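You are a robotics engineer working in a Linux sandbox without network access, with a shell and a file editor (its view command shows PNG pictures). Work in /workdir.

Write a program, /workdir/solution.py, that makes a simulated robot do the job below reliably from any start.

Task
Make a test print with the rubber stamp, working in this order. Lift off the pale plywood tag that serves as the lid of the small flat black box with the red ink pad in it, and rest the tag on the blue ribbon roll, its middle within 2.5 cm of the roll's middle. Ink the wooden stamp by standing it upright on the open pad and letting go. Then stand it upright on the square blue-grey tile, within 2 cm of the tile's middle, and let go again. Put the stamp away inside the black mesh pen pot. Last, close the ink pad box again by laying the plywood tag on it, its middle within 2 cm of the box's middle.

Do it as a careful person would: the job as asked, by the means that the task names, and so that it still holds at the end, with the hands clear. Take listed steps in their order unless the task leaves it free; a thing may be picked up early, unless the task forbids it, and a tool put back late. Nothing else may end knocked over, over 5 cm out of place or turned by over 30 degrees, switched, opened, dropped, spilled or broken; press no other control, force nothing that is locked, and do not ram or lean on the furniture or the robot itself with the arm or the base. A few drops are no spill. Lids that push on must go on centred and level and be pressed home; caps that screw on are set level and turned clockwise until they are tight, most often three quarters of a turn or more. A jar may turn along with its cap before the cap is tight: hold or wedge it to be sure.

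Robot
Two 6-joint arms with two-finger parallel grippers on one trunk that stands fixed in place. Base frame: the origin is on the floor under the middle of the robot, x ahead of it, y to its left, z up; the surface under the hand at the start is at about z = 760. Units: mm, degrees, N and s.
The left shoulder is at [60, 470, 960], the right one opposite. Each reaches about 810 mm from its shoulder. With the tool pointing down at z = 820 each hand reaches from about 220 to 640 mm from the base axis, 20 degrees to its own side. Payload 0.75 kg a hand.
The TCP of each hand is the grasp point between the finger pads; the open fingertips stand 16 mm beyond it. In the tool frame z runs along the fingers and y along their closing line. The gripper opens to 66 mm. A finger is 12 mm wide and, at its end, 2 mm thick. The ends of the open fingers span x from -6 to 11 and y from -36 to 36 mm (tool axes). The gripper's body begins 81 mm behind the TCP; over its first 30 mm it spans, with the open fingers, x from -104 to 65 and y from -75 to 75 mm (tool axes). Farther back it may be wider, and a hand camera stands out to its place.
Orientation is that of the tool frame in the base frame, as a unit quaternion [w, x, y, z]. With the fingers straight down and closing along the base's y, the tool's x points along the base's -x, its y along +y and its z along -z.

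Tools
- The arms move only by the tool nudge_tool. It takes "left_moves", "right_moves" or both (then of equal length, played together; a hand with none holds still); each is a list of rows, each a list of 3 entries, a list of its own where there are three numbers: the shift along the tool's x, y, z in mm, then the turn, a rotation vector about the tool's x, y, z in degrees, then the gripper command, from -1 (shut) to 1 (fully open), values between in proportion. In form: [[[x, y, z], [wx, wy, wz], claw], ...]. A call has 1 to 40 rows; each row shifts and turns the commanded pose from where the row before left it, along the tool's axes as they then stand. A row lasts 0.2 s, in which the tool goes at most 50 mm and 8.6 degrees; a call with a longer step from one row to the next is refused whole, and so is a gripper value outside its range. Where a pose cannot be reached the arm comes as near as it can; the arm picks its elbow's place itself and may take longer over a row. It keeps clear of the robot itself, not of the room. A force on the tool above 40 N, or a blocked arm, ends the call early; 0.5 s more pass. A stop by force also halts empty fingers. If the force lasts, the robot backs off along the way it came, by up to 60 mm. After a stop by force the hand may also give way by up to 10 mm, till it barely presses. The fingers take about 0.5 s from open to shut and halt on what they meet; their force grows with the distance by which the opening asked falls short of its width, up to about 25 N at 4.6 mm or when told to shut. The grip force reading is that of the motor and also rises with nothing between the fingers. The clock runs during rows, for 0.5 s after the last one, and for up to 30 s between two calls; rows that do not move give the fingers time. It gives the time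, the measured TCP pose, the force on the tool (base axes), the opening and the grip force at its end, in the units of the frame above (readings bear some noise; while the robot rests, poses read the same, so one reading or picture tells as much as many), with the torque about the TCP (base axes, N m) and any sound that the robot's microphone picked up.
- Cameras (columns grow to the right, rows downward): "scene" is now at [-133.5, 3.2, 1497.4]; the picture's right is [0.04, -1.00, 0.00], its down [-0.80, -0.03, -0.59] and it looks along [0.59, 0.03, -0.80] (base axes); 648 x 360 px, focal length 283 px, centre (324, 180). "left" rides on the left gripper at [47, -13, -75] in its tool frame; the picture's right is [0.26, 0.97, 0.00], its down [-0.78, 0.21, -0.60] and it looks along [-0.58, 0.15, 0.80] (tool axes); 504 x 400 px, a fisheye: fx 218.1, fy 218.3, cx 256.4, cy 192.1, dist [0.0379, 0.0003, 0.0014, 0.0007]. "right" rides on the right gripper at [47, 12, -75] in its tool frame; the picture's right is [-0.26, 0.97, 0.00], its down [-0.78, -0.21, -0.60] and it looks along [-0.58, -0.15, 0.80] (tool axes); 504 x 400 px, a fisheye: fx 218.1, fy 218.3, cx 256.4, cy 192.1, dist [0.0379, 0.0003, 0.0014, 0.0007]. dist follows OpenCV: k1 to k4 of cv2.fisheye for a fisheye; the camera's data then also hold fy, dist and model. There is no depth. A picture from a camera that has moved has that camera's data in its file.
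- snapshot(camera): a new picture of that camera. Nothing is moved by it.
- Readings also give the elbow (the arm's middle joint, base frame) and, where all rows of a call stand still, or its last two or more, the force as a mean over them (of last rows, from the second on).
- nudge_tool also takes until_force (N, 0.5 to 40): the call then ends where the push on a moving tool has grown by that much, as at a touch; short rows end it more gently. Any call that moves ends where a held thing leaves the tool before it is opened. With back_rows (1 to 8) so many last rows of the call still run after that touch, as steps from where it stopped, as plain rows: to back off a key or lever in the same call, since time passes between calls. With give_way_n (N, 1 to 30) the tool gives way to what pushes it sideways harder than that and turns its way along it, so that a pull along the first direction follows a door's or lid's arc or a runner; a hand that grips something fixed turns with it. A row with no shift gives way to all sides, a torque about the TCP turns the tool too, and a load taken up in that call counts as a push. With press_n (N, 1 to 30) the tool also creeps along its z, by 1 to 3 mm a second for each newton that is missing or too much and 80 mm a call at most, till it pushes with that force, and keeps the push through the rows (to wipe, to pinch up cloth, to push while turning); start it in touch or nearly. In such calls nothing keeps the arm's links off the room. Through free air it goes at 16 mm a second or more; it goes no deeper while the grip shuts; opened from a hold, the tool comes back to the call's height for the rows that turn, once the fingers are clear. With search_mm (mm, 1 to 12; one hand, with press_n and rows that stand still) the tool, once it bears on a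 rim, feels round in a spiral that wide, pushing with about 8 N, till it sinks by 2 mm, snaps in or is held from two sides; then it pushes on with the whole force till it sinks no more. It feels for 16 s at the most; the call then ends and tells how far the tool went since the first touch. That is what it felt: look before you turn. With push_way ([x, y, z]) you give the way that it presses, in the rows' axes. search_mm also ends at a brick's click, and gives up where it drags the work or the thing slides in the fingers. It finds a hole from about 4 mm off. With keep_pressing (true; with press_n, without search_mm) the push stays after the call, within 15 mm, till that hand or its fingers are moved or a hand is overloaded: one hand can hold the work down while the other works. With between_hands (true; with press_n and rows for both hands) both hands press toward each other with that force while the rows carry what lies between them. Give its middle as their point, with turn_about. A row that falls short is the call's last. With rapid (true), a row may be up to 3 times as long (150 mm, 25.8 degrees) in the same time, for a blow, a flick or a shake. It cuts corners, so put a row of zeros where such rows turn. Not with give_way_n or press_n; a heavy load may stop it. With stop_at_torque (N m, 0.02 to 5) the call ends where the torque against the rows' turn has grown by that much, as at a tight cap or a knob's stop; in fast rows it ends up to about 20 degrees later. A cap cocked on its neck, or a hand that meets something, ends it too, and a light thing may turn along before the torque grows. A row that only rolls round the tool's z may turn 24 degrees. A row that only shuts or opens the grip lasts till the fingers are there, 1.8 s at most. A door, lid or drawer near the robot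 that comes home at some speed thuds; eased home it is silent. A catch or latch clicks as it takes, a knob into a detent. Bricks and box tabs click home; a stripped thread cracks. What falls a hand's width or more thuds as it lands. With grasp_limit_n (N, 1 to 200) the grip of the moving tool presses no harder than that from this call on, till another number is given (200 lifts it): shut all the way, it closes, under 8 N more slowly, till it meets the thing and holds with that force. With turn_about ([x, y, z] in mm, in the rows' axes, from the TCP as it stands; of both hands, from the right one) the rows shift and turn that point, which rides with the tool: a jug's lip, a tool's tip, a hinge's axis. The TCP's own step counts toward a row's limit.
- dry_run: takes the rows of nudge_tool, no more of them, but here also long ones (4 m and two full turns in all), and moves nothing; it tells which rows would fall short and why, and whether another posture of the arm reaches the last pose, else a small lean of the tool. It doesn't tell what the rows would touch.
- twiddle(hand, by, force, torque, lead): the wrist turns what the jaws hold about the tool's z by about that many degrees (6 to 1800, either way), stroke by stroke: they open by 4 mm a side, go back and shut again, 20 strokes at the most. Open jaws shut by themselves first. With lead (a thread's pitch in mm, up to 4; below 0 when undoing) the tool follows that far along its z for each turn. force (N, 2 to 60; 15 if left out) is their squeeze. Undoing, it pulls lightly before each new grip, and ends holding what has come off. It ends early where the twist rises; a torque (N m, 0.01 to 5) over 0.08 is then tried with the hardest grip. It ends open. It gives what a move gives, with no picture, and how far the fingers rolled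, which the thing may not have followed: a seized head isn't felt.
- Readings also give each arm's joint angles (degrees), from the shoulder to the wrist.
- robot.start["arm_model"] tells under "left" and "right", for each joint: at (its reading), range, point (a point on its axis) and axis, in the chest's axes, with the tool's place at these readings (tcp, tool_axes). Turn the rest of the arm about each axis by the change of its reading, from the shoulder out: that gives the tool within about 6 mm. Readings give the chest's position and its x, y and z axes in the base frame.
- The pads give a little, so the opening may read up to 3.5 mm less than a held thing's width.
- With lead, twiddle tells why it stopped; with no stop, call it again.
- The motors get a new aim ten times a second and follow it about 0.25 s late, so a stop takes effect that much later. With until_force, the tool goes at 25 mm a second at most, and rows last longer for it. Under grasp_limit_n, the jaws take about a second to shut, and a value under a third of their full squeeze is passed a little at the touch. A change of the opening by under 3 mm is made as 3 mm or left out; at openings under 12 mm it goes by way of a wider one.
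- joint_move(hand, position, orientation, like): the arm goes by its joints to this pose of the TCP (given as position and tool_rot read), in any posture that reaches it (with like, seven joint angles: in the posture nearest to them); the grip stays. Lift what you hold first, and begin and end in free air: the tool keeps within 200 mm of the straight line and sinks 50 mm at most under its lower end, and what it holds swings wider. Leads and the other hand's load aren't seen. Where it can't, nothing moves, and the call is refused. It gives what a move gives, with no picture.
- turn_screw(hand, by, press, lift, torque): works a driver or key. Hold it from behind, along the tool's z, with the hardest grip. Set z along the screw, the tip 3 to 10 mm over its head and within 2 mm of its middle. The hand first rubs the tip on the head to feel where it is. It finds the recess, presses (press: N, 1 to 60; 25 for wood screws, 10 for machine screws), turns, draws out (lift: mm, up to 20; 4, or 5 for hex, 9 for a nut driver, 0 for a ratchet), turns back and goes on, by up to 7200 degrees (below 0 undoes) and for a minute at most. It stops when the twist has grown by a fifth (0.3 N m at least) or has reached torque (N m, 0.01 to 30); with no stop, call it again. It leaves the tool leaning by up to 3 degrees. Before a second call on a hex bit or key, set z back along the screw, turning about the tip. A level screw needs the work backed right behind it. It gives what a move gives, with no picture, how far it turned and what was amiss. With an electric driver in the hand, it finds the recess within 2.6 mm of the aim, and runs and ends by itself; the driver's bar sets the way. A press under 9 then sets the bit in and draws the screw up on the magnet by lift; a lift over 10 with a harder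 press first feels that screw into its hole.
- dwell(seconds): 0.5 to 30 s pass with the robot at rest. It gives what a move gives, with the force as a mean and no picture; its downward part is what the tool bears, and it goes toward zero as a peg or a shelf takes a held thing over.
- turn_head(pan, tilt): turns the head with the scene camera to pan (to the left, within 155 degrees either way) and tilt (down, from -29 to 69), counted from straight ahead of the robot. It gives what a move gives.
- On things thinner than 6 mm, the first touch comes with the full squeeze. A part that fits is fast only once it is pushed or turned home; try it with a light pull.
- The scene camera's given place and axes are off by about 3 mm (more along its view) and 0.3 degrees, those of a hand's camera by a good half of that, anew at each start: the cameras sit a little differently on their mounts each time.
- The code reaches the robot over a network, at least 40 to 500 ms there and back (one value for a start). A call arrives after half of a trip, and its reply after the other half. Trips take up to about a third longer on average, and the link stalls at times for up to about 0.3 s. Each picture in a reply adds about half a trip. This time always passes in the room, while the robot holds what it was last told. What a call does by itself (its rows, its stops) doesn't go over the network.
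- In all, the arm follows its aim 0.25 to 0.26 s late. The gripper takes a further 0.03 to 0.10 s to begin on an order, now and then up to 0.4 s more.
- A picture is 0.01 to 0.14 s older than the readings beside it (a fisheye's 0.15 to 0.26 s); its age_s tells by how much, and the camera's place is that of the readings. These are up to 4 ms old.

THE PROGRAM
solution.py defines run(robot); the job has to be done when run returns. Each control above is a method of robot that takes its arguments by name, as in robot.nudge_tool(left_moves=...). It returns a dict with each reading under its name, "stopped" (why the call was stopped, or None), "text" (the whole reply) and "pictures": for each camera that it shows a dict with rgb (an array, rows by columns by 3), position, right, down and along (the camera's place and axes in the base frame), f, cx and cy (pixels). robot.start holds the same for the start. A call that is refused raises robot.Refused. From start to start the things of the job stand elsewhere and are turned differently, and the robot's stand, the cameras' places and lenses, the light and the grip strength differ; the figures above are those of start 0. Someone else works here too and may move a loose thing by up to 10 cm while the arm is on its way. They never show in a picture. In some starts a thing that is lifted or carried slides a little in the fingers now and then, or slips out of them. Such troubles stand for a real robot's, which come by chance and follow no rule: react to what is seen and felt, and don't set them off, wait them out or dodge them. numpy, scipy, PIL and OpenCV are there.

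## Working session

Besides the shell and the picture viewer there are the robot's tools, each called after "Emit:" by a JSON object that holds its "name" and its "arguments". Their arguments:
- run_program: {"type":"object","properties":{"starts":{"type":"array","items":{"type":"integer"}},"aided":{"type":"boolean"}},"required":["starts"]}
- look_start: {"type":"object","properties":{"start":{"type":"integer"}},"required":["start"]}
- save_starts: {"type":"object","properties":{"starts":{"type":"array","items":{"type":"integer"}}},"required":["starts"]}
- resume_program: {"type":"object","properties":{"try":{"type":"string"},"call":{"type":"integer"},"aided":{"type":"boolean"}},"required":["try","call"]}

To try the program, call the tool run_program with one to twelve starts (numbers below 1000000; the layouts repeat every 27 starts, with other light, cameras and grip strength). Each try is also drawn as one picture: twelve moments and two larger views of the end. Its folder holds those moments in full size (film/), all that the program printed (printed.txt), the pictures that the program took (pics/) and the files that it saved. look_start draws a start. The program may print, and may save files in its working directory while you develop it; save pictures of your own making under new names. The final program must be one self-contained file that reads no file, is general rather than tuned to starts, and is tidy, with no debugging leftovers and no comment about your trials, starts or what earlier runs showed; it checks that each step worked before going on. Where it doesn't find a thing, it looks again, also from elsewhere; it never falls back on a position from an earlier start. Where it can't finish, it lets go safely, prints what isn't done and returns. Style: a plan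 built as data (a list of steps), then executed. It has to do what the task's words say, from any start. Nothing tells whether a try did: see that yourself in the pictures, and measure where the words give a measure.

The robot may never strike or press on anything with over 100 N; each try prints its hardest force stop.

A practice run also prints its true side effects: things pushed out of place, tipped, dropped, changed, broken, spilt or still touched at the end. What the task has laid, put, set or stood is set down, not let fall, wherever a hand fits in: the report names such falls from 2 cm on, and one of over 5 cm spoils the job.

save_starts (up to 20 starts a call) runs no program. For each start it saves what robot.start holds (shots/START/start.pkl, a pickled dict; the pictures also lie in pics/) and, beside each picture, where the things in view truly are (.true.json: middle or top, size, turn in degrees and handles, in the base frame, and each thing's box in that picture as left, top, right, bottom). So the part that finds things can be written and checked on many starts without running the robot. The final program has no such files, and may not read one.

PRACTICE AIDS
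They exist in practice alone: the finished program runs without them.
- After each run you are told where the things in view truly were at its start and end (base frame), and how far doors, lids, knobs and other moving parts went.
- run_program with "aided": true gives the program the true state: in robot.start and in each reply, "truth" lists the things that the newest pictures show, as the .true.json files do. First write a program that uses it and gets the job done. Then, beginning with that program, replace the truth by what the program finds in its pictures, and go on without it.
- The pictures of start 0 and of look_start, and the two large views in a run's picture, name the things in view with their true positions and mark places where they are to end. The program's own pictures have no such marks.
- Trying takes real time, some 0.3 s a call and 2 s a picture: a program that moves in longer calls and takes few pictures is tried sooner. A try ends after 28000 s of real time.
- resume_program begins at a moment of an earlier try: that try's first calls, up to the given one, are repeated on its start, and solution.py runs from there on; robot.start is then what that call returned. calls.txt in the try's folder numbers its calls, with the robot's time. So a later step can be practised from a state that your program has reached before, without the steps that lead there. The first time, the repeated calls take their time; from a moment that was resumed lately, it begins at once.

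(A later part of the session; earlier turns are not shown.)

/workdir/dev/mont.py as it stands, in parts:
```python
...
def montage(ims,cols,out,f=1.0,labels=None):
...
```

```bash
cd /workdir && ls -la . src dev runs && cat src/a_geometry.py src/b_things.py
```

```text
.:
total 68
drwxr-xr-x  9 agent agent  4096 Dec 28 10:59 .
drwxr-xr-x 22 root  root   4096 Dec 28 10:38 ..
drwxr-xr-x  2 agent agent  4096 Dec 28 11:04 dev
drwxr-xr-x  2 agent agent  4096 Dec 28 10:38 pics
drwxr-xr-x  8 agent agent  4096 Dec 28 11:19 runs
drwxr-xr-x 42 agent agent  4096 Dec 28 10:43 shots
-rw-r--r--  1 agent agent 26255 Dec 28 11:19 solution.py
drwxr-xr-x  2 agent agent  4096 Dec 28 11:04 src
drwxr-xr-x  3 agent agent  4096 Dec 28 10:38 start0
-rw-r--r--  1 agent agent   722 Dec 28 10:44 summ.py
drwxr-xr-x  2 agent agent  4096 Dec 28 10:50 v

dev:
total 72
drwxr-xr-x 2 agent agent 4096 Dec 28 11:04 .
drwxr-xr-x 9 agent agent 4096 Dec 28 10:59 ..
-rw-r--r-- 1 agent agent 1854 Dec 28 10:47 base.py
-rw-r--r-- 1 agent agent 2970 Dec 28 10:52 cal.py
-rw-r--r-- 1 agent agent 1249 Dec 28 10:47 kin.py
-rw-r--r-- 1 agent agent 1280 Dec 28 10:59 lib.py
-rw-r--r-- 1 agent agent  935 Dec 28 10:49 mont.py
-rw-r--r-- 1 agent agent 1013 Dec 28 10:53 t1.py
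-rw-r--r-- 1 agent agent 1054 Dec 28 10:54 t2.py
-rw-r--r-- 1 agent agent  869 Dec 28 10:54 t3.py
-rw-r--r-- 1 agent agent  878 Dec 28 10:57 t4.py
-rw-r--r-- 1 agent agent 2512 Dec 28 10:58 t5.py
-rw-r--r-- 1 agent agent 2344 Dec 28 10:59 t6.py
-rw-r--r-- 1 agent agent 2665 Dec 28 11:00 t7.py
-rw-r--r-- 1 agent agent  911 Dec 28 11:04 t8.py
-rw-r--r-- 1 agent agent  416 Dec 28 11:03 t9.py
-rw-r--r-- 1 agent agent 4350 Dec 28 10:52 vis0.py

runs:
total 32
drwxr-xr-x 8 agent agent 4096 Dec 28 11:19 .
drwxr-xr-x 9 agent agent 4096 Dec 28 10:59 ..
drwxr-xr-x 4 agent agent 4096 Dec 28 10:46 003_start0
drwxr-xr-x 4 agent agent 4096 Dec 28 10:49 004_start17
drwxr-xr-x 4 agent agent 4096 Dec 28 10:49 004_start8
drwxr-xr-x 4 agent agent 4096 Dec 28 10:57 005_start15
drwxr-xr-x 4 agent agent 4096 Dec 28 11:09 006_start7
drwxr-xr-x 4 agent agent 4096 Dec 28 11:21 007_start1

src:
total 40
drwxr-xr-x 2 agent agent  4096 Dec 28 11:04 .
drwxr-xr-x 9 agent agent  4096 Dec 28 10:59 ..
-rw-r--r-- 1 agent agent  4282 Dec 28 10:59 a_geometry.py
-rw-r--r-- 1 agent agent  2991 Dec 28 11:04 b_things.py
-rw-r--r-- 1 agent agent 11782 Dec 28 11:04 c_vision.py
-rw-r--r-- 1 agent agent  6294 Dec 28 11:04 d_arm.py
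"""Make a test print with the rubber stamp.

PLAN (at the end of this file) lists what has to be put where. For each step the
program surveys the table with the scene camera, chooses a hand and a grasp that
serve both ends of the move, steers by the hand camera, and checks the outcome
before it goes on. Units are mm and degrees; a pose is a 4x4 matrix.
"""
import copy
import itertools
from dataclasses import dataclass

import cv2
import numpy as np
from scipy.spatial import ConvexHull
from scipy.spatial.transform import Rotation

X, Y, Z = np.eye(3)


class Setback(Exception):
    """Something did not go as expected; the step is tried afresh."""


# ------------------------------------------------------------------ geometry

def shift(*vector):
    pose = np.eye(4)
    pose[:3, 3] = np.hstack(vector)
    return pose


def turn(axis, degrees=1.0):
    pose = np.eye(4)
    pose[:3, :3] = Rotation.from_rotvec(np.radians(degrees) * np.asarray(axis, float)).as_matrix()
    return pose


def inverse(pose):
    return np.linalg.inv(pose)


def apply(pose, points):
    return points @ pose[:3, :3].T + pose[:3, 3]


def twisted(pose, twist):
    """The pose shifted by twist[:3] and turned about its own origin by twist[3:]."""
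    result = turn(twist[3:]) @ pose
    result[:3, 3] = pose[:3, 3] + twist[:3]
    return result


def twist_between(start, end):
    rotation = Rotation.from_matrix(end[:3, :3] @ start[:3, :3].T)
    return np.r_[end[:3, 3] - start[:3, 3], rotation.as_rotvec(degrees=True)]


def size(vector):
    return np.linalg.norm(vector, axis=-1)


def unit(vector):
    return vector / (size(vector)[..., None] + 1e-12)


def lean_of(axis):
    return np.degrees(np.arccos(np.clip(abs(axis[2]), 0, 1)))


def rectangle(length, width):
    return [(x * length / 2, y * width / 2) for x in (-1, 1) for y in (-1, 1)]


def prism(corners, *heights):
    return np.array([(x, y, z) for x, y in corners for z in heights], float)


def lathe(*profile, sides=24):
    angles = np.arange(sides) * 2 * np.pi / sides
    return np.array([(r * np.cos(a), r * np.sin(a), z) for r, z in profile for a in angles])


class Solid:
    """A convex solid, given by its corners."""

    def __init__(self, corners):
        self.corners = corners
        planes = ConvexHull(corners).equations
        self.planes = planes[np.unique(planes.round(4), axis=0, return_index=True)[1]]

    def distance(self, points):
        return (points @ self.planes[:, :3].T + self.planes[:, 3]).max(-1)

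    def blocks(self, eye, points, margin, reach):
        """Which rays from the eye meet the solid within reach (1 is at the point)."""
        height = self.planes[:, :3] @ eye + self.planes[:, 3] - margin
        rate = (points - eye) @ self.planes[:, :3].T + 1e-9
        crossing = -height / rate
        enter = np.where(rate < 0, crossing, 0).max(1)
        leave = np.where(rate > 0, crossing, np.inf).min(1)
        return enter < np.minimum(leave, reach)


def outline(parts, eye, spacing):
    """Points and tangents along the silhouette of convex parts, as seen from the eye."""
    ahead = unit(np.vstack(parts).mean(0) - eye)
    side = unit(np.cross(ahead, [0.3, 0.9, 0.1]))
    axes = np.column_stack([side, np.cross(ahead, side), ahead])

    def flat(points):
        seen = (points - eye) @ axes
        return seen[:, :2] / np.maximum(seen[:, 2:], 1e-3)

    rims = [part[cv2.convexHull(flat(part).astype(np.float32), returnPoints=False).ravel()]
            for part in parts]
    points, tangents = [], []
    for rim in rims:
        edges = np.roll(rim, -1, 0) - rim
        ends = np.r_[0, np.cumsum(size(edges))]
        along = np.arange(spacing / 2, ends[-1], spacing)
        index = np.searchsorted(ends, along) - 1
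        tangent = unit(edges[index])
        point = rim[index] + tangent * (along - ends[index])[:, None]
        free = np.ones(len(point), bool)
        for other in (flat(r) for r in rims if r is not rim):
            side = unit(np.roll(other, -1, 0) - other)
            offset = flat(point)[:, None] - other
            free &= (side[:, 0] * offset[..., 1] - side[:, 1] * offset[..., 0]).min(1) < -1e-3
        points.append(point[free])
        tangents.append(tangent[free])
    return np.vstack(points), np.vstack(tangents)


# -------------------------------------------------------------------- things

@dataclass(eq=False)
class Thing:
    """A shape in its own frame: z is up, and the origin is the middle of its foot."""
    name: str
    height: float
    solids: list      # what it fills
    marks: list       # (colour, convex parts) whose outline shows in a picture
    rests: list       # the ways it can lie on the table, to be tried in a search

    def distance(self, points):
        return np.min([solid.distance(points) for solid in self.solids], axis=0)


def yaws(span, step, base=np.eye(4)):
    return [turn(Z, yaw) @ base for yaw in np.arange(0, span, step)]


TAG_WIDTH, KNOB_WIDTH, POT_RADIUS, POT_BORE, POT_FLOOR = 50.0, 25.0, 41.0, 37.5, 3.0
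TAG_FACE = [(-45, -12), (-33, -25), (45, -25), (45, 25), (-33, 25), (-45, 12)]
STAMP_PARTS = [prism(rectangle(49.6, 25.6), 4, 16), lathe((7, 16), (5.8, 35.5)),
               lathe((5.8, 35.5), (12.7, 51), (11.6, 60), (9, 65))]
STAMP_RESTS = [np.eye(4),
               shift(0, 25, 13) @ turn(X, 90),
               shift(-25, 0, 28.5) @ turn(Y, 109),
               shift(0, 0, 65) @ turn(X, 180)]

TAG = Thing("tag", 3, [Solid(prism(TAG_FACE, 0, 3))],
            [("pale wood", [prism(TAG_FACE, 3)])], yaws(360, 12))
STAMP = Thing("stamp", 65, [Solid(part) for part in STAMP_PARTS], [("wood", STAMP_PARTS)],
              [pose for rest, span in zip(STAMP_RESTS, (180, 360, 360, 180))
               for pose in yaws(span, 18, rest)])
BOX = Thing("ink pad box", 15,
            [Solid(prism(rectangle(90, 60), 0, 12)), Solid(prism(rectangle(76, 46), 12, 15))],
            [("red", [prism(rectangle(76, 46), 12, 15)]),
             ("dark", [prism(rectangle(88.5, 59.3), 0, 11.5)])], yaws(180, 10))
TILE = Thing("tile", 6, [Solid(prism(rectangle(75, 75), 0, 6))],
             [("blue-grey", [prism(rectangle(75, 75), 0, 6)])], yaws(90, 10))
ROLL = Thing("ribbon roll", 25, [Solid(lathe((28.5, 0), (28.5, 25)))],
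             [("blue", [lathe((28.5, 0), (28.5, 25))])], [np.eye(4)])
POT = Thing("pen pot", 98, [Solid(lathe((POT_RADIUS, 0), (POT_RADIUS, 98)))],
            [("dark", [lathe((40.3, 0), (40.3, 8))]),
             ("dark", [lathe((POT_RADIUS, 94), (POT_RADIUS, 97))])], [np.eye(4)])
THINGS = [ROLL, TILE, POT, TAG, BOX, STAMP]

TABLE_Z = 760.0
WORK_AREA = np.array([[190.0, -480.0], [720.0, 480.0]])

# One finger in the tool frame, by cross-sections: z, span in x, span in y beyond half the gap.
FINGER_TIP = [(16.7, (-1.4, 8.4), (0, 1.6)), (-24, (-16, 16.6), (4, 19.4))]
FINGER_ROOT = [FINGER_TIP[1], (-44, (-23, 22), (5, 25)), (-64, (-30, 31), (5, 26)),
               (-81, (-25, 28), (5, 26))]
TIP_X, TIP_Z = 3.5, 16.5


def finger(sections, gap, side):
    return np.array([(x, side * (gap / 2 + y), z)
                     for z, xs, ys in sections for x in xs for y in ys])


def finger_solids(gap):
    return [Solid(finger(sections, gap, side))
            for sections in (FINGER_TIP, FINGER_ROOT) for side in (-1, 1)]
```

```bash
cd /workdir && cat src/c_vision.py src/d_arm.py
```

```text
# -------------------------------------------------------------------- vision

def ramp(values, low, high):
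    return np.clip((values - low) / (high - low), 0, 1).astype(np.float32)


class View:
    """A picture, its camera, and how strongly each pixel shows each colour."""

    def __init__(self, shot):
        self.rgb = np.asarray(shot["rgb"], np.float32)
        self.focal = np.array([shot["f"], shot.get("fy", shot["f"])])
        self.centre = np.array([shot["cx"], shot["cy"]])
        self.lens = np.asarray(shot["dist"]) if shot.get("model") == "fisheye" else None
        axes = np.column_stack([shot["right"], shot["down"], shot["along"]])
        self.pose = shift(shot["position"])
        self.pose[:3, :3] = Rotation.from_matrix(axes).as_matrix()
        self.colours = self._colours()

    def _colours(self):
        """Colours are judged against the table's, which takes out light and colour cast."""
        spots = table_grid(10).reshape(-1, 3)
        table = self.sample(self.rgb, self.project(spots[self.shows(spots)])[None])[0]
        table = table[table.mean(1) > 0.6 * np.percentile(table.mean(1), 85)]
        white, rgb = np.median(table, axis=0) + 5, self.rgb + 5
        exposed = np.minimum(white * (rgb / white).max(2, keepdims=True), 260)
        red, green, blue = np.moveaxis(np.log(rgb / exposed), 2, 0)
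        warm, leafy = red - blue, green - (red + blue) / 2
        bright = rgb.mean(2) / white.mean()
        woody = ramp(leafy, -0.06, 0) * ramp(leafy - 0.2 * warm, 0.11, 0.06)
        return {
            "pale wood": ramp(green - blue, 0.035, 0.11) * woody * ramp(bright, 0.5, 0.85),
            "wood": ramp(warm, 0.08, 0.36) * woody * ramp(bright, 0.15, 0.3),
            "blue-grey": (ramp(green - red, 0.03, 0.1) * ramp(leafy, 0.2, 0.12)
                          * ramp(warm, -0.5, -0.3) * ramp(bright, 0.3, 0.5)),
            "blue": ramp(-warm, 0.2, 0.9),
            "red": ramp(red - green, 0.25, 0.8),
            "dark": ramp(bright, 0.8, 0.5) * ramp(np.abs(warm), 0.6, 0.35),
        }

    def seen_from(self, pose):
        view = copy.copy(self)
        view.pose = pose
        return view

    @property
    def eye(self):
        return self.pose[:3, 3]

    def project(self, points):
        seen = (points - self.eye) @ self.pose[:3, :3]
        radius = size(seen[..., :2]) + 1e-9
        angle = np.arctan2(radius, seen[..., 2])
        if self.lens is None:
            spread = np.tan(np.minimum(angle, 1.5))
        else:
            spread = angle * np.polyval([*self.lens[::-1], 1], angle ** 2)
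        return seen[..., :2] * (spread / radius)[..., None] * self.focal + self.centre

    def shows(self, points, border=5):
        pixels = self.project(points)
        inside = ((pixels > border) & (pixels < np.array(self.rgb.shape[1::-1]) - border)).all(-1)
        if self.lens is not None:
            inside &= size(pixels - self.centre) < 0.47 * self.rgb.shape[1] - border
        return inside

    @staticmethod
    def sample(image, pixels):
        pixels = pixels.astype(np.float32)
        return cv2.remap(image, pixels[..., 0], pixels[..., 1], cv2.INTER_LINEAR)

    def edges(self, colour, points, tangents, search):
        """Where the colour ends near each outline point: pixel, outward normal, found."""
        pixels = self.project(points)
        along = unit(self.project(points + 0.2 * tangents) - pixels)
        normals = np.column_stack([along[:, 1], -along[:, 0]])

        def across(image, offsets):
            return self.sample(image, pixels[:, None] + offsets[..., None] * normals[:, None])

        offsets = np.arange(-search - 2, search + 2.1, 0.5)
        profile = across(self.colours[colour], offsets[None])
        profile = (profile[:, :-2] + profile[:, 1:-1] + profile[:, 2:]) / 3
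        drop, offsets = profile[:, :-6] - profile[:, 6:], offsets[4:-4]
        best = np.argmax(drop * np.exp(-(offsets / (1.5 * search + 1)) ** 2), axis=1)
        offset = offsets[best]
        for _ in range(3):
            shades = across(self.rgb, offset[:, None] + np.arange(-3, 3.1, 0.5))
            outside = shades[:, -3:].mean(1)
            contrast = shades[:, :3].mean(1) - outside
            cover = ((shades[:, 3:-3].mean(1) - outside) * contrast).sum(1)
            offset = offset + np.clip(3.5 * (cover / (size(contrast) ** 2 + 1) - 0.5), -0.6, 0.6)
        found = drop[np.arange(len(best)), best] > 0.3
        return pixels + offset[:, None] * normals, normals, found


def table_grid(step, height=0.0):
    xs, ys = (np.arange(low, high, step) for low, high in WORK_AREA.T)
    return np.dstack(np.meshgrid(xs, ys, [TABLE_Z + height], indexing="ij"))


@dataclass(eq=False)
class Body:
    """A thing (or, without one, the hand with its camera) whose pose is to be fitted."""
    thing: Thing
    pose: np.ndarray
    doubt: tuple           # how far off the given pose may be, as a twist
    visible: int = 0       # outline points that nothing hides
    matched: int = 0       # those of them that lie on an edge of the right colour

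    @property
    def match(self):
        return self.matched / max(self.visible, 1)


FIXED = (1e-3,) * 6


def hidden(eye, points, screens):
    """Which points lie behind one of the screens, given as (solid, pose)."""
    result = np.zeros(len(points), bool)
    reach = 1 - 5 / size(points - eye)
    for solid, pose in screens:
        back = inverse(pose)
        result |= solid.blocks(apply(back, eye), apply(back, points), 1.5, reach)
    return result


def visible_marks(view, thing, pose, screens):
    """For each mark of the thing: its colour and the outline points in plain view."""
    spacing = max(1.5, 2 * size(pose[:3, 3] - view.eye) / view.focal[0] * 0.7)
    for colour, parts in thing.marks:
        points, tangents = outline([apply(pose, part) for part in parts], view.eye, spacing)
        clear = view.shows(points) & ~hidden(view.eye, points, screens)
        if clear.any():
            yield colour, points[clear], tangents[clear]


def screens_of(poses, but=None):
    return [(solid, pose) for thing, pose in poses.items() if thing not in (but, POT)
            for solid in thing.solids]


def fit(view, bodies, carrier=None, screens=(), searches=(5, 3, 2, 2)):
    """Move the bodies, and the carrier of the camera, till outlines lie on picture edges.

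    The screens ride with the carrier.
    """
    carrier = carrier or Body(None, np.eye(4), FIXED)
    everything = [carrier, *bodies]
    given = [body.pose for body in everything]
    mount = inverse(carrier.pose) @ view.pose
    stiffness = 1 / np.hstack([body.doubt for body in everything]) ** 2
    for search in searches:
        view = view.seen_from(carrier.pose @ mount)
        riding = [(solid, carrier.pose @ pose) for solid, pose in screens]
        sightings = []
        for index, body in enumerate(bodies, 1):
            body.visible = body.matched = 0
            others = screens_of({b.thing: b.pose for b in bodies}, but=body.thing)
            for colour, points, tangents in visible_marks(view, body.thing, body.pose,
                                                          riding + others):
                pixels, normals, found = view.edges(colour, points, tangents, search)
                body.visible += len(points)
                sightings.append((index, apply(inverse(body.pose), points[found]),
                                  pixels[found], normals[found]))
        for last in (False, False, True):
            view = view.seen_from(carrier.pose @ mount)
            normal = np.diag(stiffness)
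            pull = -stiffness * np.hstack([twist_between(pose, body.pose)
                                           for pose, body in zip(given, everything)])
            for index, local, pixels, normals in sightings:
                body = everything[index]
                points = apply(body.pose, local)
                miss, *moved = [((view.project(points + 0.1 * axis) - pixels) * normals).sum(1)
                                for axis in (0 * X, X, Y, Z)]
                slope = (np.column_stack(moved) - miss[:, None]) / 0.1
                rows = np.zeros((len(miss), len(stiffness)))
                for slot, sign in ((0, -1), (index, 1)):
                    lever = np.radians(points - everything[slot].pose[:3, 3])
                    rows[:, 6 * slot:6 * slot + 6] = sign * np.c_[slope, np.cross(lever, slope)]
                weighted = rows.T / (1 + (miss / (0.3 * search)) ** 2)
                normal += weighted @ rows
                pull -= weighted @ miss
                body.matched += int(last * (np.abs(miss) < 1.2).sum())
            for body, step in zip(everything, np.linalg.solve(normal, pull).reshape(-1, 6)):
                body.pose = twisted(body.pose, step)


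def candidates(view, thing, others):
    """Poses in which the thing might rest, the likeliest first, each with its score."""
    cell, reach, half = 2.0, 16, 75
    grid = table_grid(cell)
    pixels, shown = view.project(grid), view.shows(grid)

    def footprint(parts, origin, shape):
        mask = np.zeros(shape, np.uint8)
        for part in parts:
            rays = part - view.eye
            ground = view.eye + rays * ((TABLE_Z - view.eye[2]) / np.minimum(rays[:, 2:], -1))
            corners = np.clip((ground - origin)[:, 1::-1] / cell, -2000, 2000) * 16
            cv2.fillConvexPoly(mask, cv2.convexHull(corners.astype(np.int32)), 1, shift=4)
        return mask

    if thing is STAMP and TAG in others:
        tag = footprint([apply(others[TAG], TAG.solids[0].corners)], grid[0, 0], shown.shape)
        shown &= cv2.dilate(tag, np.ones((3, 3))) == 0
    maps = {colour: view.sample(view.colours[colour], pixels) * shown for colour, _ in thing.marks}
    main = maps[thing.marks[0][0]]
    blobs = cv2.GaussianBlur(main, (0, 0), 7) - cv2.GaussianBlur(main, (0, 0), 20)
    peaks = np.argwhere((blobs == cv2.dilate(blobs, np.ones((21, 21)))) & (blobs > 0.08))
    maps = {colour: np.pad(image, half + reach) for colour, image in maps.items()}
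    band = cv2.getStructuringElement(cv2.MORPH_ELLIPSE, (9, 9))
    found = []
    for row, column in sorted(peaks, key=lambda peak: -blobs[tuple(peak)])[:4 + 40 // len(thing.rests)]:
        spot, span = grid[row, column], 2 * (half + reach) + 1
        for rest in thing.rests:
            middle = apply(rest, Z * (thing is not POT) * thing.height / 2)
            level = support_level(thing, spot, others)
            seen = spot + (view.eye - spot) * (level + middle[2]) / (view.eye[2] - TABLE_Z)
            pose = shift(seen - middle) @ rest
            score = 0
            for colour, parts in thing.marks:
                mask = footprint([apply(pose, part) for part in parts], spot - half * cell,
                                 (2 * half + 1,) * 2)
                inner, outer = mask - cv2.erode(mask, band), cv2.dilate(mask, band) - mask
                kernel = inner / (inner.sum() + 1.0) - outer / (outer.sum() + 1.0)
                window = maps[colour][row:row + span, column:column + span]
                score += cv2.matchTemplate(window, kernel.astype(np.float32), cv2.TM_CCORR)
            best = np.array(np.unravel_index(np.argmax(score), score.shape))
            found.append((score.max() / len(thing.marks), shift((best - reach) * cell, 0) @ pose))
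    return sorted(found, key=lambda item: -item[0])


def support_level(thing, spot, others):
    """Height over the table of whatever the thing would rest on at this spot."""
    if thing not in (TAG, STAMP):
        return 0.0
    under = [other.height for other, pose in others.items() if other in (BOX, ROLL, TILE)
             and other.distance(apply(inverse(pose), np.r_[spot[:2], TABLE_Z + 3])) < 0]
    return max(under, default=0.0)


# ---------------------------------------------------------------------- arms

DOWN = np.diag([-1.0, 1.0, -1.0, 1.0])    # fingers down, hand camera on the near side
FULL_GAP = 66.0
ARM_PLAY = np.array([[-0.15, -0.7, -0.3, -0.3, -0.25, -0.25],    # how far each joint's aim
                     [0.15, 0.35, 0.35, 0.3, 0.25, 0.25]])       # leads it, either way


class Arm:
    """One arm: its kinematics, its readings, and how they differ from the truth."""

    def __init__(self, robot, name):
        self.robot, self.name = robot, name
        model = robot.start["arm_model"][name]
        shoulder, elbow, wrist = np.array(model["point"])[[1, 3, 5]]
        self.shoulder = shoulder + robot.start["chest position"]
        self.upper, self.fore, self.hand = size(np.diff([shoulder, elbow, wrist, model["tcp"]],
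                                                        axis=0))
        self.note(robot.start)
        self.aim, self.opening = self.read, FULL_GAP
        self.error = np.zeros(6)    # twist from the read pose to the true one
        self.mount = None           # the hand camera in the tool frame
        self.load = None            # (thing, its pose in the tool frame)

    def note(self, reply):
        self.read = shift(reply[f"{self.name}_position"])
        self.read[:3, :3] = Rotation.from_quat(
            np.roll(reply[f"{self.name}_tool_rot"], -1)).as_matrix()
        self.gap = reply[f"{self.name}_finger_gap"]

    @property
    def pose(self):
        return twisted(self.read, self.error)

    def as_read(self, pose):
        return twisted(pose, -self.error)

    def joints(self, poses):
        """Waist, shoulder, elbow and wrist angles; a straight elbow means out of reach."""
        offset = poses[..., :3, 3] - self.hand * poses[..., :3, 2] - self.shoulder
        waist = np.arctan2(offset[..., 1], offset[..., 0])
        cosine = (size(offset) ** 2 - self.upper ** 2 - self.fore ** 2) / (2 * self.upper * self.fore)
        elbow = np.arccos(np.clip(cosine, -1, 1))
        shoulder = (np.arctan2(size(offset[..., :2]), offset[..., 2])
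                    - np.arctan2(self.fore * np.sin(elbow), self.upper + self.fore * np.cos(elbow)))
        forearm = Rotation.from_euler("ZY", np.stack([waist, shoulder + elbow], -1)).as_matrix()
        hand = np.swapaxes(forearm, -1, -2) @ poses[..., :3, :3]
        wrist = [np.arctan2(hand[..., 1, 2], hand[..., 0, 2]),
                 np.arccos(np.clip(hand[..., 2, 2], -1, 1)),
                 np.arctan2(hand[..., 2, 1], -hand[..., 2, 0])]
        return np.degrees(np.stack([waist, shoulder, elbow, *wrist], -1))

    def pose_at(self, joints):
        waist, shoulder, elbow, roll, pitch, spin = joints
        return (shift(self.shoulder) @ turn(Z, waist) @ turn(Y, shoulder) @ shift(self.upper * Z)
                @ turn(Y, elbow) @ shift(self.fore * Z) @ turn(Z, roll) @ turn(Y, pitch)
                @ turn(Z, spin) @ shift(self.hand * Z))

    def strain(self, poses):
        """How awkward the arm is in these poses; infinite where it can't work."""
        _, shoulder, elbow, roll, pitch, spin = np.moveaxis(self.joints(poses), -1, 0)
        cost = (np.maximum(42 - elbow, 0) ** 2 / 120 + np.maximum(35 - pitch, 0) ** 2 / 150
                + np.maximum(np.abs(spin) - 75, 0) / 40)
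        works = ((elbow > 22) & (elbow < 150) & (shoulder < 79) & (np.abs(roll) < 110)
                 & (pitch > 12) & (pitch < 118) & (np.abs(spin) < 160))
        return np.where(works, cost, np.inf)

    def play(self, poses, **options):
        """Send the aim through these poses, one row each."""
        for first in range(0, len(poses), 40):
            rows = []
            for pose in poses[first:first + 40]:
                step = twist_between(np.eye(4), inverse(self.aim) @ pose)
                rows.append([step[:3].tolist(), step[3:].tolist(), 2 * self.opening / FULL_GAP - 1])
                self.aim = pose
            reply = self.robot.nudge_tool(**{f"{self.name}_moves": rows}, **options)
            self.note(reply)
            if reply["stopped"]:
                self.aim = self.read
                raise Setback(f"the {self.name} arm was stopped: {reply['stopped']}")

    def line(self, start, end, pace=20.0):
        """Poses from start to end, turning the way the joints do, gently at both ends."""
        first, last = self.joints(start), self.joints(end)
        count = int(max(size(end[:3, 3] - start[:3, 3]) / pace,
                        size(twist_between(start, end)[3:]) / 4.5,
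                        np.abs(last - first).max() / 4.5)) + 1
        poses = []
        for part in np.arange(1, count + 1) / count:
            part -= 0.6 * np.sin(2 * np.pi * part) / (2 * np.pi)
            pose = self.pose_at(first + part * (last - first))
            pose[:3, 3] = start[:3, 3] + part * (end[:3, 3] - start[:3, 3])
            poses.append(pose)
        return poses[:-1] + [end]

    def follow(self, waypoints, pace=20.0):
        """Go through true poses, without correcting for the joints' friction."""
        stops = [self.aim, *map(self.as_read, waypoints)]
        self.play([pose for start, end in zip(stops, stops[1:])
                   for pose in self.line(start, end, pace)])

    def settle(self, target, within=1.0, tries=10):
        """Bring the tool to a nearby true pose, leading each joint against its friction."""
        wanted = self.as_read(target)
        goal, before = self.joints(wanted), None
        for _ in range(tries):
            miss = twist_between(self.read, wanted)
            if size(miss * [0.7, 0.7, 1, 0.8, 0.8, 0.5]) < within:
                return
            now = self.joints(self.read)
            lead, way = self.joints(self.aim) - now, goal - now
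            pushed = np.where(way > 0, np.maximum(lead, ARM_PLAY[1]), np.minimum(lead, ARM_PLAY[0]))
            if before is not None:
                pushed += 0.12 * np.sign(way) * (np.abs(now - before) < 0.3 * np.abs(way))
            lead = np.clip(np.where(np.abs(way) > 0.06, pushed, lead), -3.5, 2.5)
            self.play(self.line(self.aim, self.pose_at(goal + lead), pace=6.0))
            before = now

    def grip(self, opening, **options):
        self.opening = min(opening, FULL_GAP)
        self.play([self.aim] * 3, **options)
```

```bash
cd /workdir && cat dev/lib.py dev/mont.py; echo ------; diff <(cat src/*.py) solution.py
```

```text
import sys,json,pickle,glob,time
sys.path.insert(0,'/workdir/dev')
from mont import montage
exec(''.join(open(f).read() for f in sorted(glob.glob('/workdir/src/*.py'))))
np.set_printoptions(suppress=True,precision=2,linewidth=200)
NAMES={'plywood gift tag':TAG,'ink pad':BOX,'rubber stamp':STAMP,'drip tile':TILE,'ribbon roll':ROLL,'pen pot':POT}
def truth(s):
    T={}
    for c in ('scene','left','right'):
        for t in json.load(open(f'/workdir/shots/{s}/pics/000_{c}.true.json'))['things']:
            if t['name'] in NAMES and t['centre'][0]<700: T.setdefault(NAMES[t['name']],shift(*t['centre'][:2],t['foot_top_z'][0])@turn(Z,t['yaw']))
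    return T
def start(s): return pickle.load(open(f'/workdir/shots/{s}/start.pkl','rb'))
def read_pose(r,h):
    P=shift(r[h+'_position']);P[:3,:3]=Rotation.from_quat(np.roll(r[h+'_tool_rot'],-1)).as_matrix();return P
def draw(view,poses,screens=(),f=1):
    im=cv2.resize(view.rgb[...,::-1].astype(np.uint8),None,fx=f,fy=f,interpolation=cv2.INTER_CUBIC)
    for th,P in poses.items():
        for c,p,t in visible_marks(view,th,P,list(screens)+screens_of(poses,th)):
            for u in view.project(p): cv2.circle(im,tuple(np.round((u+.5)*f-.5).astype(int).tolist()),0,(0,255,0) if c in('red',) else (0,0,255),-1)
    return im
import cv2,numpy as np,sys,glob,os
def montage(ims,cols,out,f=1.0,labels=None):
    H=max(i.shape[0] for i in ims);W=max(i.shape[1] for i in ims)
    rows=(len(ims)+cols-1)//cols
    M=np.zeros((rows*H,cols*W,3),np.uint8)
    for k,i in enumerate(ims):
        i=i.copy()
        if labels: cv2.putText(i,str(labels[k]),(2,14),0,0.5,(0,255,255),1)
        M[k//cols*H:k//cols*H+i.shape[0],k%cols*W:k%cols*W+i.shape[1]]=i
    if f!=1: M=cv2.resize(M,None,fx=f,fy=f,interpolation=cv2.INTER_AREA if f<1 else cv2.INTER_CUBIC)
    cv2.imwrite(out,M)
if __name__=='__main__':
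    d=sys.argv[1];cols=int(sys.argv[2]);f=float(sys.argv[3])
    fs=sorted(glob.glob(d+'/pics/*.png'))
    if len(sys.argv)>4:
        want=[int(a) for a in sys.argv[4:]]
        fs=[x for x in fs if int(os.path.basename(x).split('_')[0]) in want]
    else: fs=fs[3:]
    montage([cv2.imread(x) for x in fs],cols,'v/a.png',f,[os.path.basename(x)[:-4] for x in fs])
------
565a566,583
> import pickle
> np.set_printoptions(suppress=True,precision=2,linewidth=200)
> def run(robot):
>     L,R=Arm(robot,'left'),Arm(robot,'right')
>     L.follow([shift(300,400,1000)@DOWN]);R.follow([shift(300,-400,1000)@DOWN])
>     a=R;out=[]
>     T=shift(430,-50,880)@DOWN
>     a.follow([shift(0,0,50)@T,T]);q0=a.joints(T)
>     for j in (0,1,2,4):
>         amp=(1.,2.5,1.5,0,1.)[j]
>         for d in np.r_[np.linspace(0,amp,7)[1:],np.linspace(amp,-amp,13)[1:],np.linspace(-amp,0,7)[1:]]:
>             q=q0.copy();q[j]+=d;a.play([a.pose_at(q)]);out.append((j,q-q0,a.joints(a.read)-q0))
>     a.follow([shift(0,0,40)@T])
>     for k in range(24):
>         P=shift(0,0,40-2*k)@T;a.play([P]);out.append((9,a.joints(P)-q0,a.joints(a.read)-q0,twist_between(P,a.read)))
>     for k in range(5):
>         a.play([P]*(1+k));out.append((9,a.joints(P)-q0,a.joints(a.read)-q0,twist_between(P,a.read)))
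>     pickle.dump(out,open('log.pkl','wb'))
```

```bash
cd /workdir && cat > dev/t10.py <<'E'
import pickle,numpy as np
np.set_printoptions(suppress=True,precision=2,linewidth=200)
o=pickle.load(open('runs/007_start1/log.pkl','rb'))
for j in (0,1,2,4):
    print('joint',j)
    r=[x for x in o if x[0]==j]
    print(' aim ',np.array([x[1][j] for x in r]))
    print(' read',np.array([x[2][j] for x in r]))
    print(' others first/last',r[0][2],r[-1][2])
for x in o:
    if x[0]==9: print(x[1],x[2]-x[1],x[3])
E
python dev/t10.py; tail -3 runs/007_start1/calls.txt; head -12 runs/007_start1/calls.txt
```

```text
joint 0
 aim  [ 0.17  0.33  0.5   0.67  0.83  1.    0.83  0.67  0.5   0.33  0.17  0.   -0.17 -0.33 -0.5  -0.67 -0.83 -1.   -0.83 -0.67 -0.5  -0.33 -0.17  0.  ]
 read [-0.    0.25  0.42  0.43  0.58  0.83  0.84  0.83  0.63  0.6   0.5   0.23  0.09 -0.04 -0.22 -0.41 -0.55 -0.73 -0.77 -0.75 -0.6  -0.51 -0.32 -0.11]
 others first/last [-0.   -0.09 -1.01  0.14  0.76  0.21] [-0.11  0.24 -0.44 -0.07  0.44  0.24]
joint 1
 aim  [ 0.42  0.83  1.25  1.67  2.08  2.5   2.08  1.67  1.25  0.83  0.42  0.   -0.42 -0.83 -1.25 -1.67 -2.08 -2.5  -2.08 -1.67 -1.25 -0.83 -0.42  0.  ]
 read [ 0.35  0.66  1.12  1.5   2.12  2.34  2.4   2.45  2.35  2.35  2.39  2.21  1.71  1.66  1.39  0.97  0.56  0.21 -0.01 -0.08 -0.   -0.02 -0.08 -0.1 ]
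 others first/last [-0.1   0.35 -0.65  0.18  0.62 -0.24] [-0.12 -0.1  -0.32  0.31  0.07 -0.05]
joint 2
 aim  [ 0.25  0.5   0.75  1.    1.25  1.5   1.25  1.    0.75  0.5   0.25  0.   -0.25 -0.5  -0.75 -1.   -1.25 -1.5  -1.25 -1.   -0.75 -0.5  -0.25  0.  ]
 read [-0.37 -0.24  0.26  0.42  0.57  0.3   0.33  0.5   0.23 -0.02 -0.07 -0.44 -0.91 -1.12 -1.21 -1.48 -2.35 -2.33 -1.8  -1.58 -1.22 -1.04 -0.98 -0.41]
 others first/last [-0.03 -0.05 -0.37 -0.01  0.26  0.2 ] [-0.01  0.31 -0.41 -0.08  0.19  0.23]
joint 4
 aim  [ 0.17  0.33  0.5   0.67  0.83  1.    0.83  0.67  0.5   0.33  0.17  0.   -0.17 -0.33 -0.5  -0.67 -0.83 -1.   -0.83 -0.67 -0.5  -0.33 -0.17  0.  ]
 read [ 0.77  0.79  0.8   0.77  1.43  1.45  1.49  1.23  1.26  0.99  1.02  0.98  0.6   0.62  0.49  0.38 -0.62 -0.65 -0.65 -0.48 -0.47 -0.02 -0.    0.18]
 others first/last [-0.    0.39 -0.6   0.12  0.77  0.21] [-0.04  0.51 -0.53  0.17  0.18 -0.17]
[ 0.   -0.84 -6.09  0.    6.93  0.  ] [-0.05  1.4  -0.33  0.17  0.29 -0.17] [ -0.7   -0.7  -12.    -0.92   1.03   0.11]
[ 0.   -0.83 -5.72  0.    6.55  0.  ] [-0.02  1.35 -0.67  0.08  0.61 -0.14] [-0.6  -0.6  -9.7  -0.92  0.92  0.11]
[ 0.   -0.82 -5.35  0.    6.18  0.  ] [-0.02  1.37 -1.11  0.06  0.71 -0.13] [ 0.2   0.3  -7.6  -0.69  0.69  0.11]
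[ 0.   -0.81 -5.    0.    5.81  0.  ] [-0.04  1.27 -0.8   0.14  0.41 -0.16] [ 0.2   0.3  -8.3  -0.57  0.69  0.11]
[ 0.   -0.79 -4.65 -0.    5.44  0.  ] [-0.01  1.26 -1.16  0.05  0.7  -0.13] [ 0.4   0.5  -6.3  -0.57  0.57  0.11]
[ 0.   -0.77 -4.31  0.    5.08  0.  ] [-0.03  1.2  -0.85  0.14  0.53 -0.15] [ 0.    0.2  -7.3  -0.57  0.69  0.11]
[ 0.   -0.74 -3.97  0.    4.72  0.  ] [ 0.    1.11 -1.04  0.04  0.58 -0.11] [ 0.4   0.7  -5.4  -0.46  0.46  0.11]
[ 0.   -0.71 -3.65  0.    4.36  0.  ] [-0.05  1.14 -0.93  0.13  0.51 -0.17] [ 0.4   0.4  -6.3  -0.46  0.57  0.11]
[ 0.   -0.68 -3.33  0.    4.01  0.  ] [-0.02  1.26 -1.52  0.04  0.9  -0.14] [ 0.9   0.9  -4.4  -0.46  0.46  0.11]
[ 0.   -0.64 -3.02  0.    3.66  0.  ] [ 0.    1.19 -1.37  0.04  0.83 -0.12] [ 0.6   0.9  -4.5  -0.46  0.46  0.11]
[ 0.   -0.6  -2.71 -0.    3.31  0.  ] [-0.04  1.05 -1.06  0.04  0.66 -0.16] [ 0.6   0.3  -4.7  -0.46  0.46  0.11]
[ 0.   -0.55 -2.41  0.    2.97 -0.  ] [ 0.    0.99 -0.76  0.04  0.42 -0.11] [ 0.1   0.4  -5.7  -0.46  0.46  0.11]
[ 0.   -0.51 -2.12  0.    2.63  0.  ] [ 0.01  0.92 -0.98  0.03  0.55 -0.1 ] [ 0.4   0.8  -3.9  -0.34  0.34  0.11]
[ 0.   -0.45 -1.84  0.    2.29  0.  ] [ 0.01  0.93 -0.77  0.04  0.48 -0.11] [ 0.    0.3  -5.1  -0.46  0.46  0.11]
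[ 0.   -0.4  -1.56  0.    1.95  0.  ] [ 0.04  0.84 -0.95 -0.05  0.68 -0.08] [ 0.1   0.4  -3.3  -0.46  0.34  0.11]
[ 0.   -0.34 -1.28  0.    1.62  0.  ] [-0.01  0.76 -1.11  0.11  0.74 -0.14] [ 0.4   0.8  -1.7  -0.23  0.34  0.11]
[ 0.   -0.28 -1.01  0.    1.29 -0.  ] [-0.01  0.71 -0.92  0.03  0.7  -0.12] [ 0.2   0.3  -2.1  -0.34  0.34  0.11]
[ 0.   -0.21 -0.75  0.    0.97  0.  ] [-0.    0.6  -1.08  0.02  0.8  -0.12] [ 0.5   0.6  -0.3  -0.23  0.23  0.11]
[ 0.   -0.15 -0.5   0.    0.64  0.  ] [-0.01  0.62 -1.1   0.1   0.71 -0.14] [ 0.6   1.   -0.4  -0.11  0.23  0.11]
[ 0.   -0.07 -0.25 -0.    0.32  0.  ] [-0.02  0.49 -0.97  0.09  0.56 -0.14] [0.8  1.1  0.3  0.   0.11 0.11]
[0. 0. 0. 0. 0. 0.] [-0.02  0.36 -1.03  0.08  0.58 -0.15] [1.1  1.3  1.8  0.11 0.   0.11]
[ 0.    0.08  0.24  0.   -0.32  0.  ] [ 0.01  0.29 -1.03  0.08  0.65 -0.12] [0.8  1.4  2.5  0.11 0.   0.11]
[ 0.    0.16  0.47 -0.   -0.63  0.  ] [-0.01  0.11 -1.02  0.14  0.57 -0.15] [ 1.1   1.8   4.2   0.34 -0.11  0.11]
[ 0.    0.24  0.7  -0.   -0.94  0.  ] [-0.01  0.18 -0.99  0.07  0.57 -0.14] [ 1.2   1.5   3.4   0.23 -0.11  0.11]
[ 0.    0.24  0.7  -0.   -0.94  0.  ] [-0.01  0.15 -0.88  0.07  0.48 -0.14] [ 1.1   1.4   3.1   0.23 -0.11  0.11]
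[ 0.    0.24  0.7  -0.   -0.94  0.  ] [-0.01  0.18 -0.89  0.07  0.47 -0.13] [ 1.1   1.5   2.9   0.23 -0.11  0.11]
[ 0.    0.24  0.7  -0.   -0.94  0.  ] [ 0.01  0.24 -0.93 -0.01  0.53 -0.11] [ 1.1   1.3   2.5   0.11 -0.11  0.11]
[ 0.    0.24  0.7  -0.   -0.94  0.  ] [-0.02  0.21 -0.78  0.08  0.49 -0.15] [0.8  1.   2.   0.11 0.   0.11]
[ 0.    0.24  0.7  -0.   -0.94  0.  ] [-0.02  0.18 -0.67  0.08  0.4  -0.14] [0.7  0.9  1.7  0.11 0.   0.11]
127 119.5 s nudge_tool
128 121.0 s nudge_tool
129 122.6 s nudge_tool
1 3.8 s nudge_tool
2 7.0 s nudge_tool
3 12.1 s nudge_tool
4 13.0 s nudge_tool
5 13.8 s nudge_tool
6 14.7 s nudge_tool
7 15.5 s nudge_tool
8 16.4 s nudge_tool
9 17.2 s nudge_tool
10 18.1 s nudge_tool
11 18.9 s nudge_tool
12 19.8 s nudge_tool
```

```bash
cd /workdir && python - <<'E'
exec(open('dev/lib.py').read())
ims=[cv2.imread(f'shots/{s}/pics/000_scene.png')[40:300,110:540] for s in (0,3,8,13,17,22)]
montage(ims,3,'v/a.png',1.4,[0,3,8,13,17,22])
E
cat dev/t6.py dev/t8.py; python -c "import scipy,cv2,numpy;print(scipy.__version__,cv2.__version__,numpy.__version__)"
```

```text
exec(open('dev/lib.py').read())
from scipy.optimize import least_squares
from scipy.sparse import lil_matrix
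# finger shape calibration
sets=[];mounts={'left':[],'right':[]}
for s in range(40):
    st=start(s)
    for h in mounts:
        v=View(st['pictures'][h]);M=inverse(read_pose(st,h))@v.pose;mounts[h].append(M)
        if s<24: sets.append([(v.seen_from(M),66.)])
for h in mounts:
    a=np.array([m[:3,3] for m in mounts[h]]);print(h,a.mean(0),a.std(0),np.std([twist_between(mounts[h][0],m)[3:] for m in mounts[h]],0))
LOG=[e for e in pickle.load(open('runs/005_start15/log.pkl','rb')) if e[0]=='snap']
for ks in (range(0,5),range(10,15)):
    sets.append([])
    for k in ks:
        e=LOG[k];v=View(e[3]['pictures'][e[1]]);sets[-1].append((v.seen_from(inverse(read_pose(e[2],e[1]))@v.pose),e[2][e[1]+'_finger_gap']))
def corners(p,gap,side): return finger([(p[8],(p[0],p[1]),(p[2],p[3])),(-24,(p[4],p[5]),(p[6],p[7]))],gap,side)
p=np.array([-2,8,0,1,-11,17,3.5,18,16.]);p0=p.copy();off=np.zeros((len(sets),3))
for search in (6,4,3,2,2):
    obs=[]
    for i,S in enumerate(sets):
        for v,gap in S:
            w=v.seen_from(shift(off[i])@v.pose)
            for side in (-1,1):
                C=corners(p,gap,side);pts,tn=outline([C],w.eye,1.)
                k=pts[:,2]>-12;pts,tn=pts[k],tn[k]
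                px,n,ok=w.edges('dark',pts,tn,search)
                # express as blend of the corners
                s_=(p[8]-pts[:,2])/(p[8]+24);x0=p[0]+(p[4]-p[0])*s_;x1=p[1]+(p[5]-p[1])*s_;y0=p[2]+(p[6]-p[2])*s_;y1=p[3]+(p[7]-p[3])*s_
                b=np.c_[s_,(pts[:,0]-x0)/(x1-x0),(pts[:,1]*side-gap/2-y0)/(y1-y0)]
                obs.append((i,v,gap,side,b[ok],px[ok],n[ok],3 if len(S)>1 else 1))
    def f(x):
        p=x[:9];o=x[9:].reshape(-1,3);r=[]
        for i,v,gap,side,b,px,n,wt in obs:
            s_=b[:,0];x0=p[0]+(p[4]-p[0])*s_;x1=p[1]+(p[5]-p[1])*s_;y0=p[2]+(p[6]-p[2])*s_;y1=p[3]+(p[7]-p[3])*s_
            P=np.c_[x0+b[:,1]*(x1-x0),side*(gap/2+y0+b[:,2]*(y1-y0)),p[8]-s_*(p[8]+24)]
            r.append(((v.project(P-o[i])-px)*n).sum(1))
        return np.r_[np.hstack(r),o.ravel()*.3,(p-p0)*.05]
    sol=least_squares(f,np.r_[p,off.ravel()],loss='cauchy',f_scale=search/5,max_nfev=12);p=sol.x[:9];off=sol.x[9:].reshape(-1,3)
    print(p,np.median(np.abs(sol.fun)),off.mean(0),off.std(0))
print(off[-2:])
exec(open('dev/lib.py').read())
E={t:[] for t in THINGS};t0=time.time()
for s in range(40):
    st=start(s);T=truth(s);v=View(st['pictures']['scene']);line=f'{s}'
    known={}
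    for th in (ROLL,TILE,POT,TAG,STAMP):
        c=candidates(v,th,{**known,BOX:T[BOX]})
        if not c: line+=f' {th.name} none';continue
        sc,P=c[0];other=[a for a,Q in c if size(Q[:2,3]-P[:2,3])>40 ][:1]
        b=Body(th,P,(10,10,.01,.01,.01,10));fit(v,[b],searches=(2,2,1.5));known[th]=b.pose
        d=twist_between(T[th],b.pose);sym={TAG:180,STAMP:180,TILE:90}.get(th,1e-9);dy=(d[5]+sym/2)%sym-sym/2
        E[th].append([*d[:2],dy,sc,(other+[0])[0],b.match])
        if size(d[:3])>16 or lean_of(b.pose[:3,2])>5 or abs(dy)>8: print(s,th.name,d,sc,other,b.match)
print((time.time()-t0)/40)
for th,a in E.items():
    if a: a=np.array(a);print(th.name,len(a),'mean',a.mean(0),'sd',a.std(0),'min',a.min(0),'max',a.max(0))
1.16.1 4.12.0 2.3.5
```

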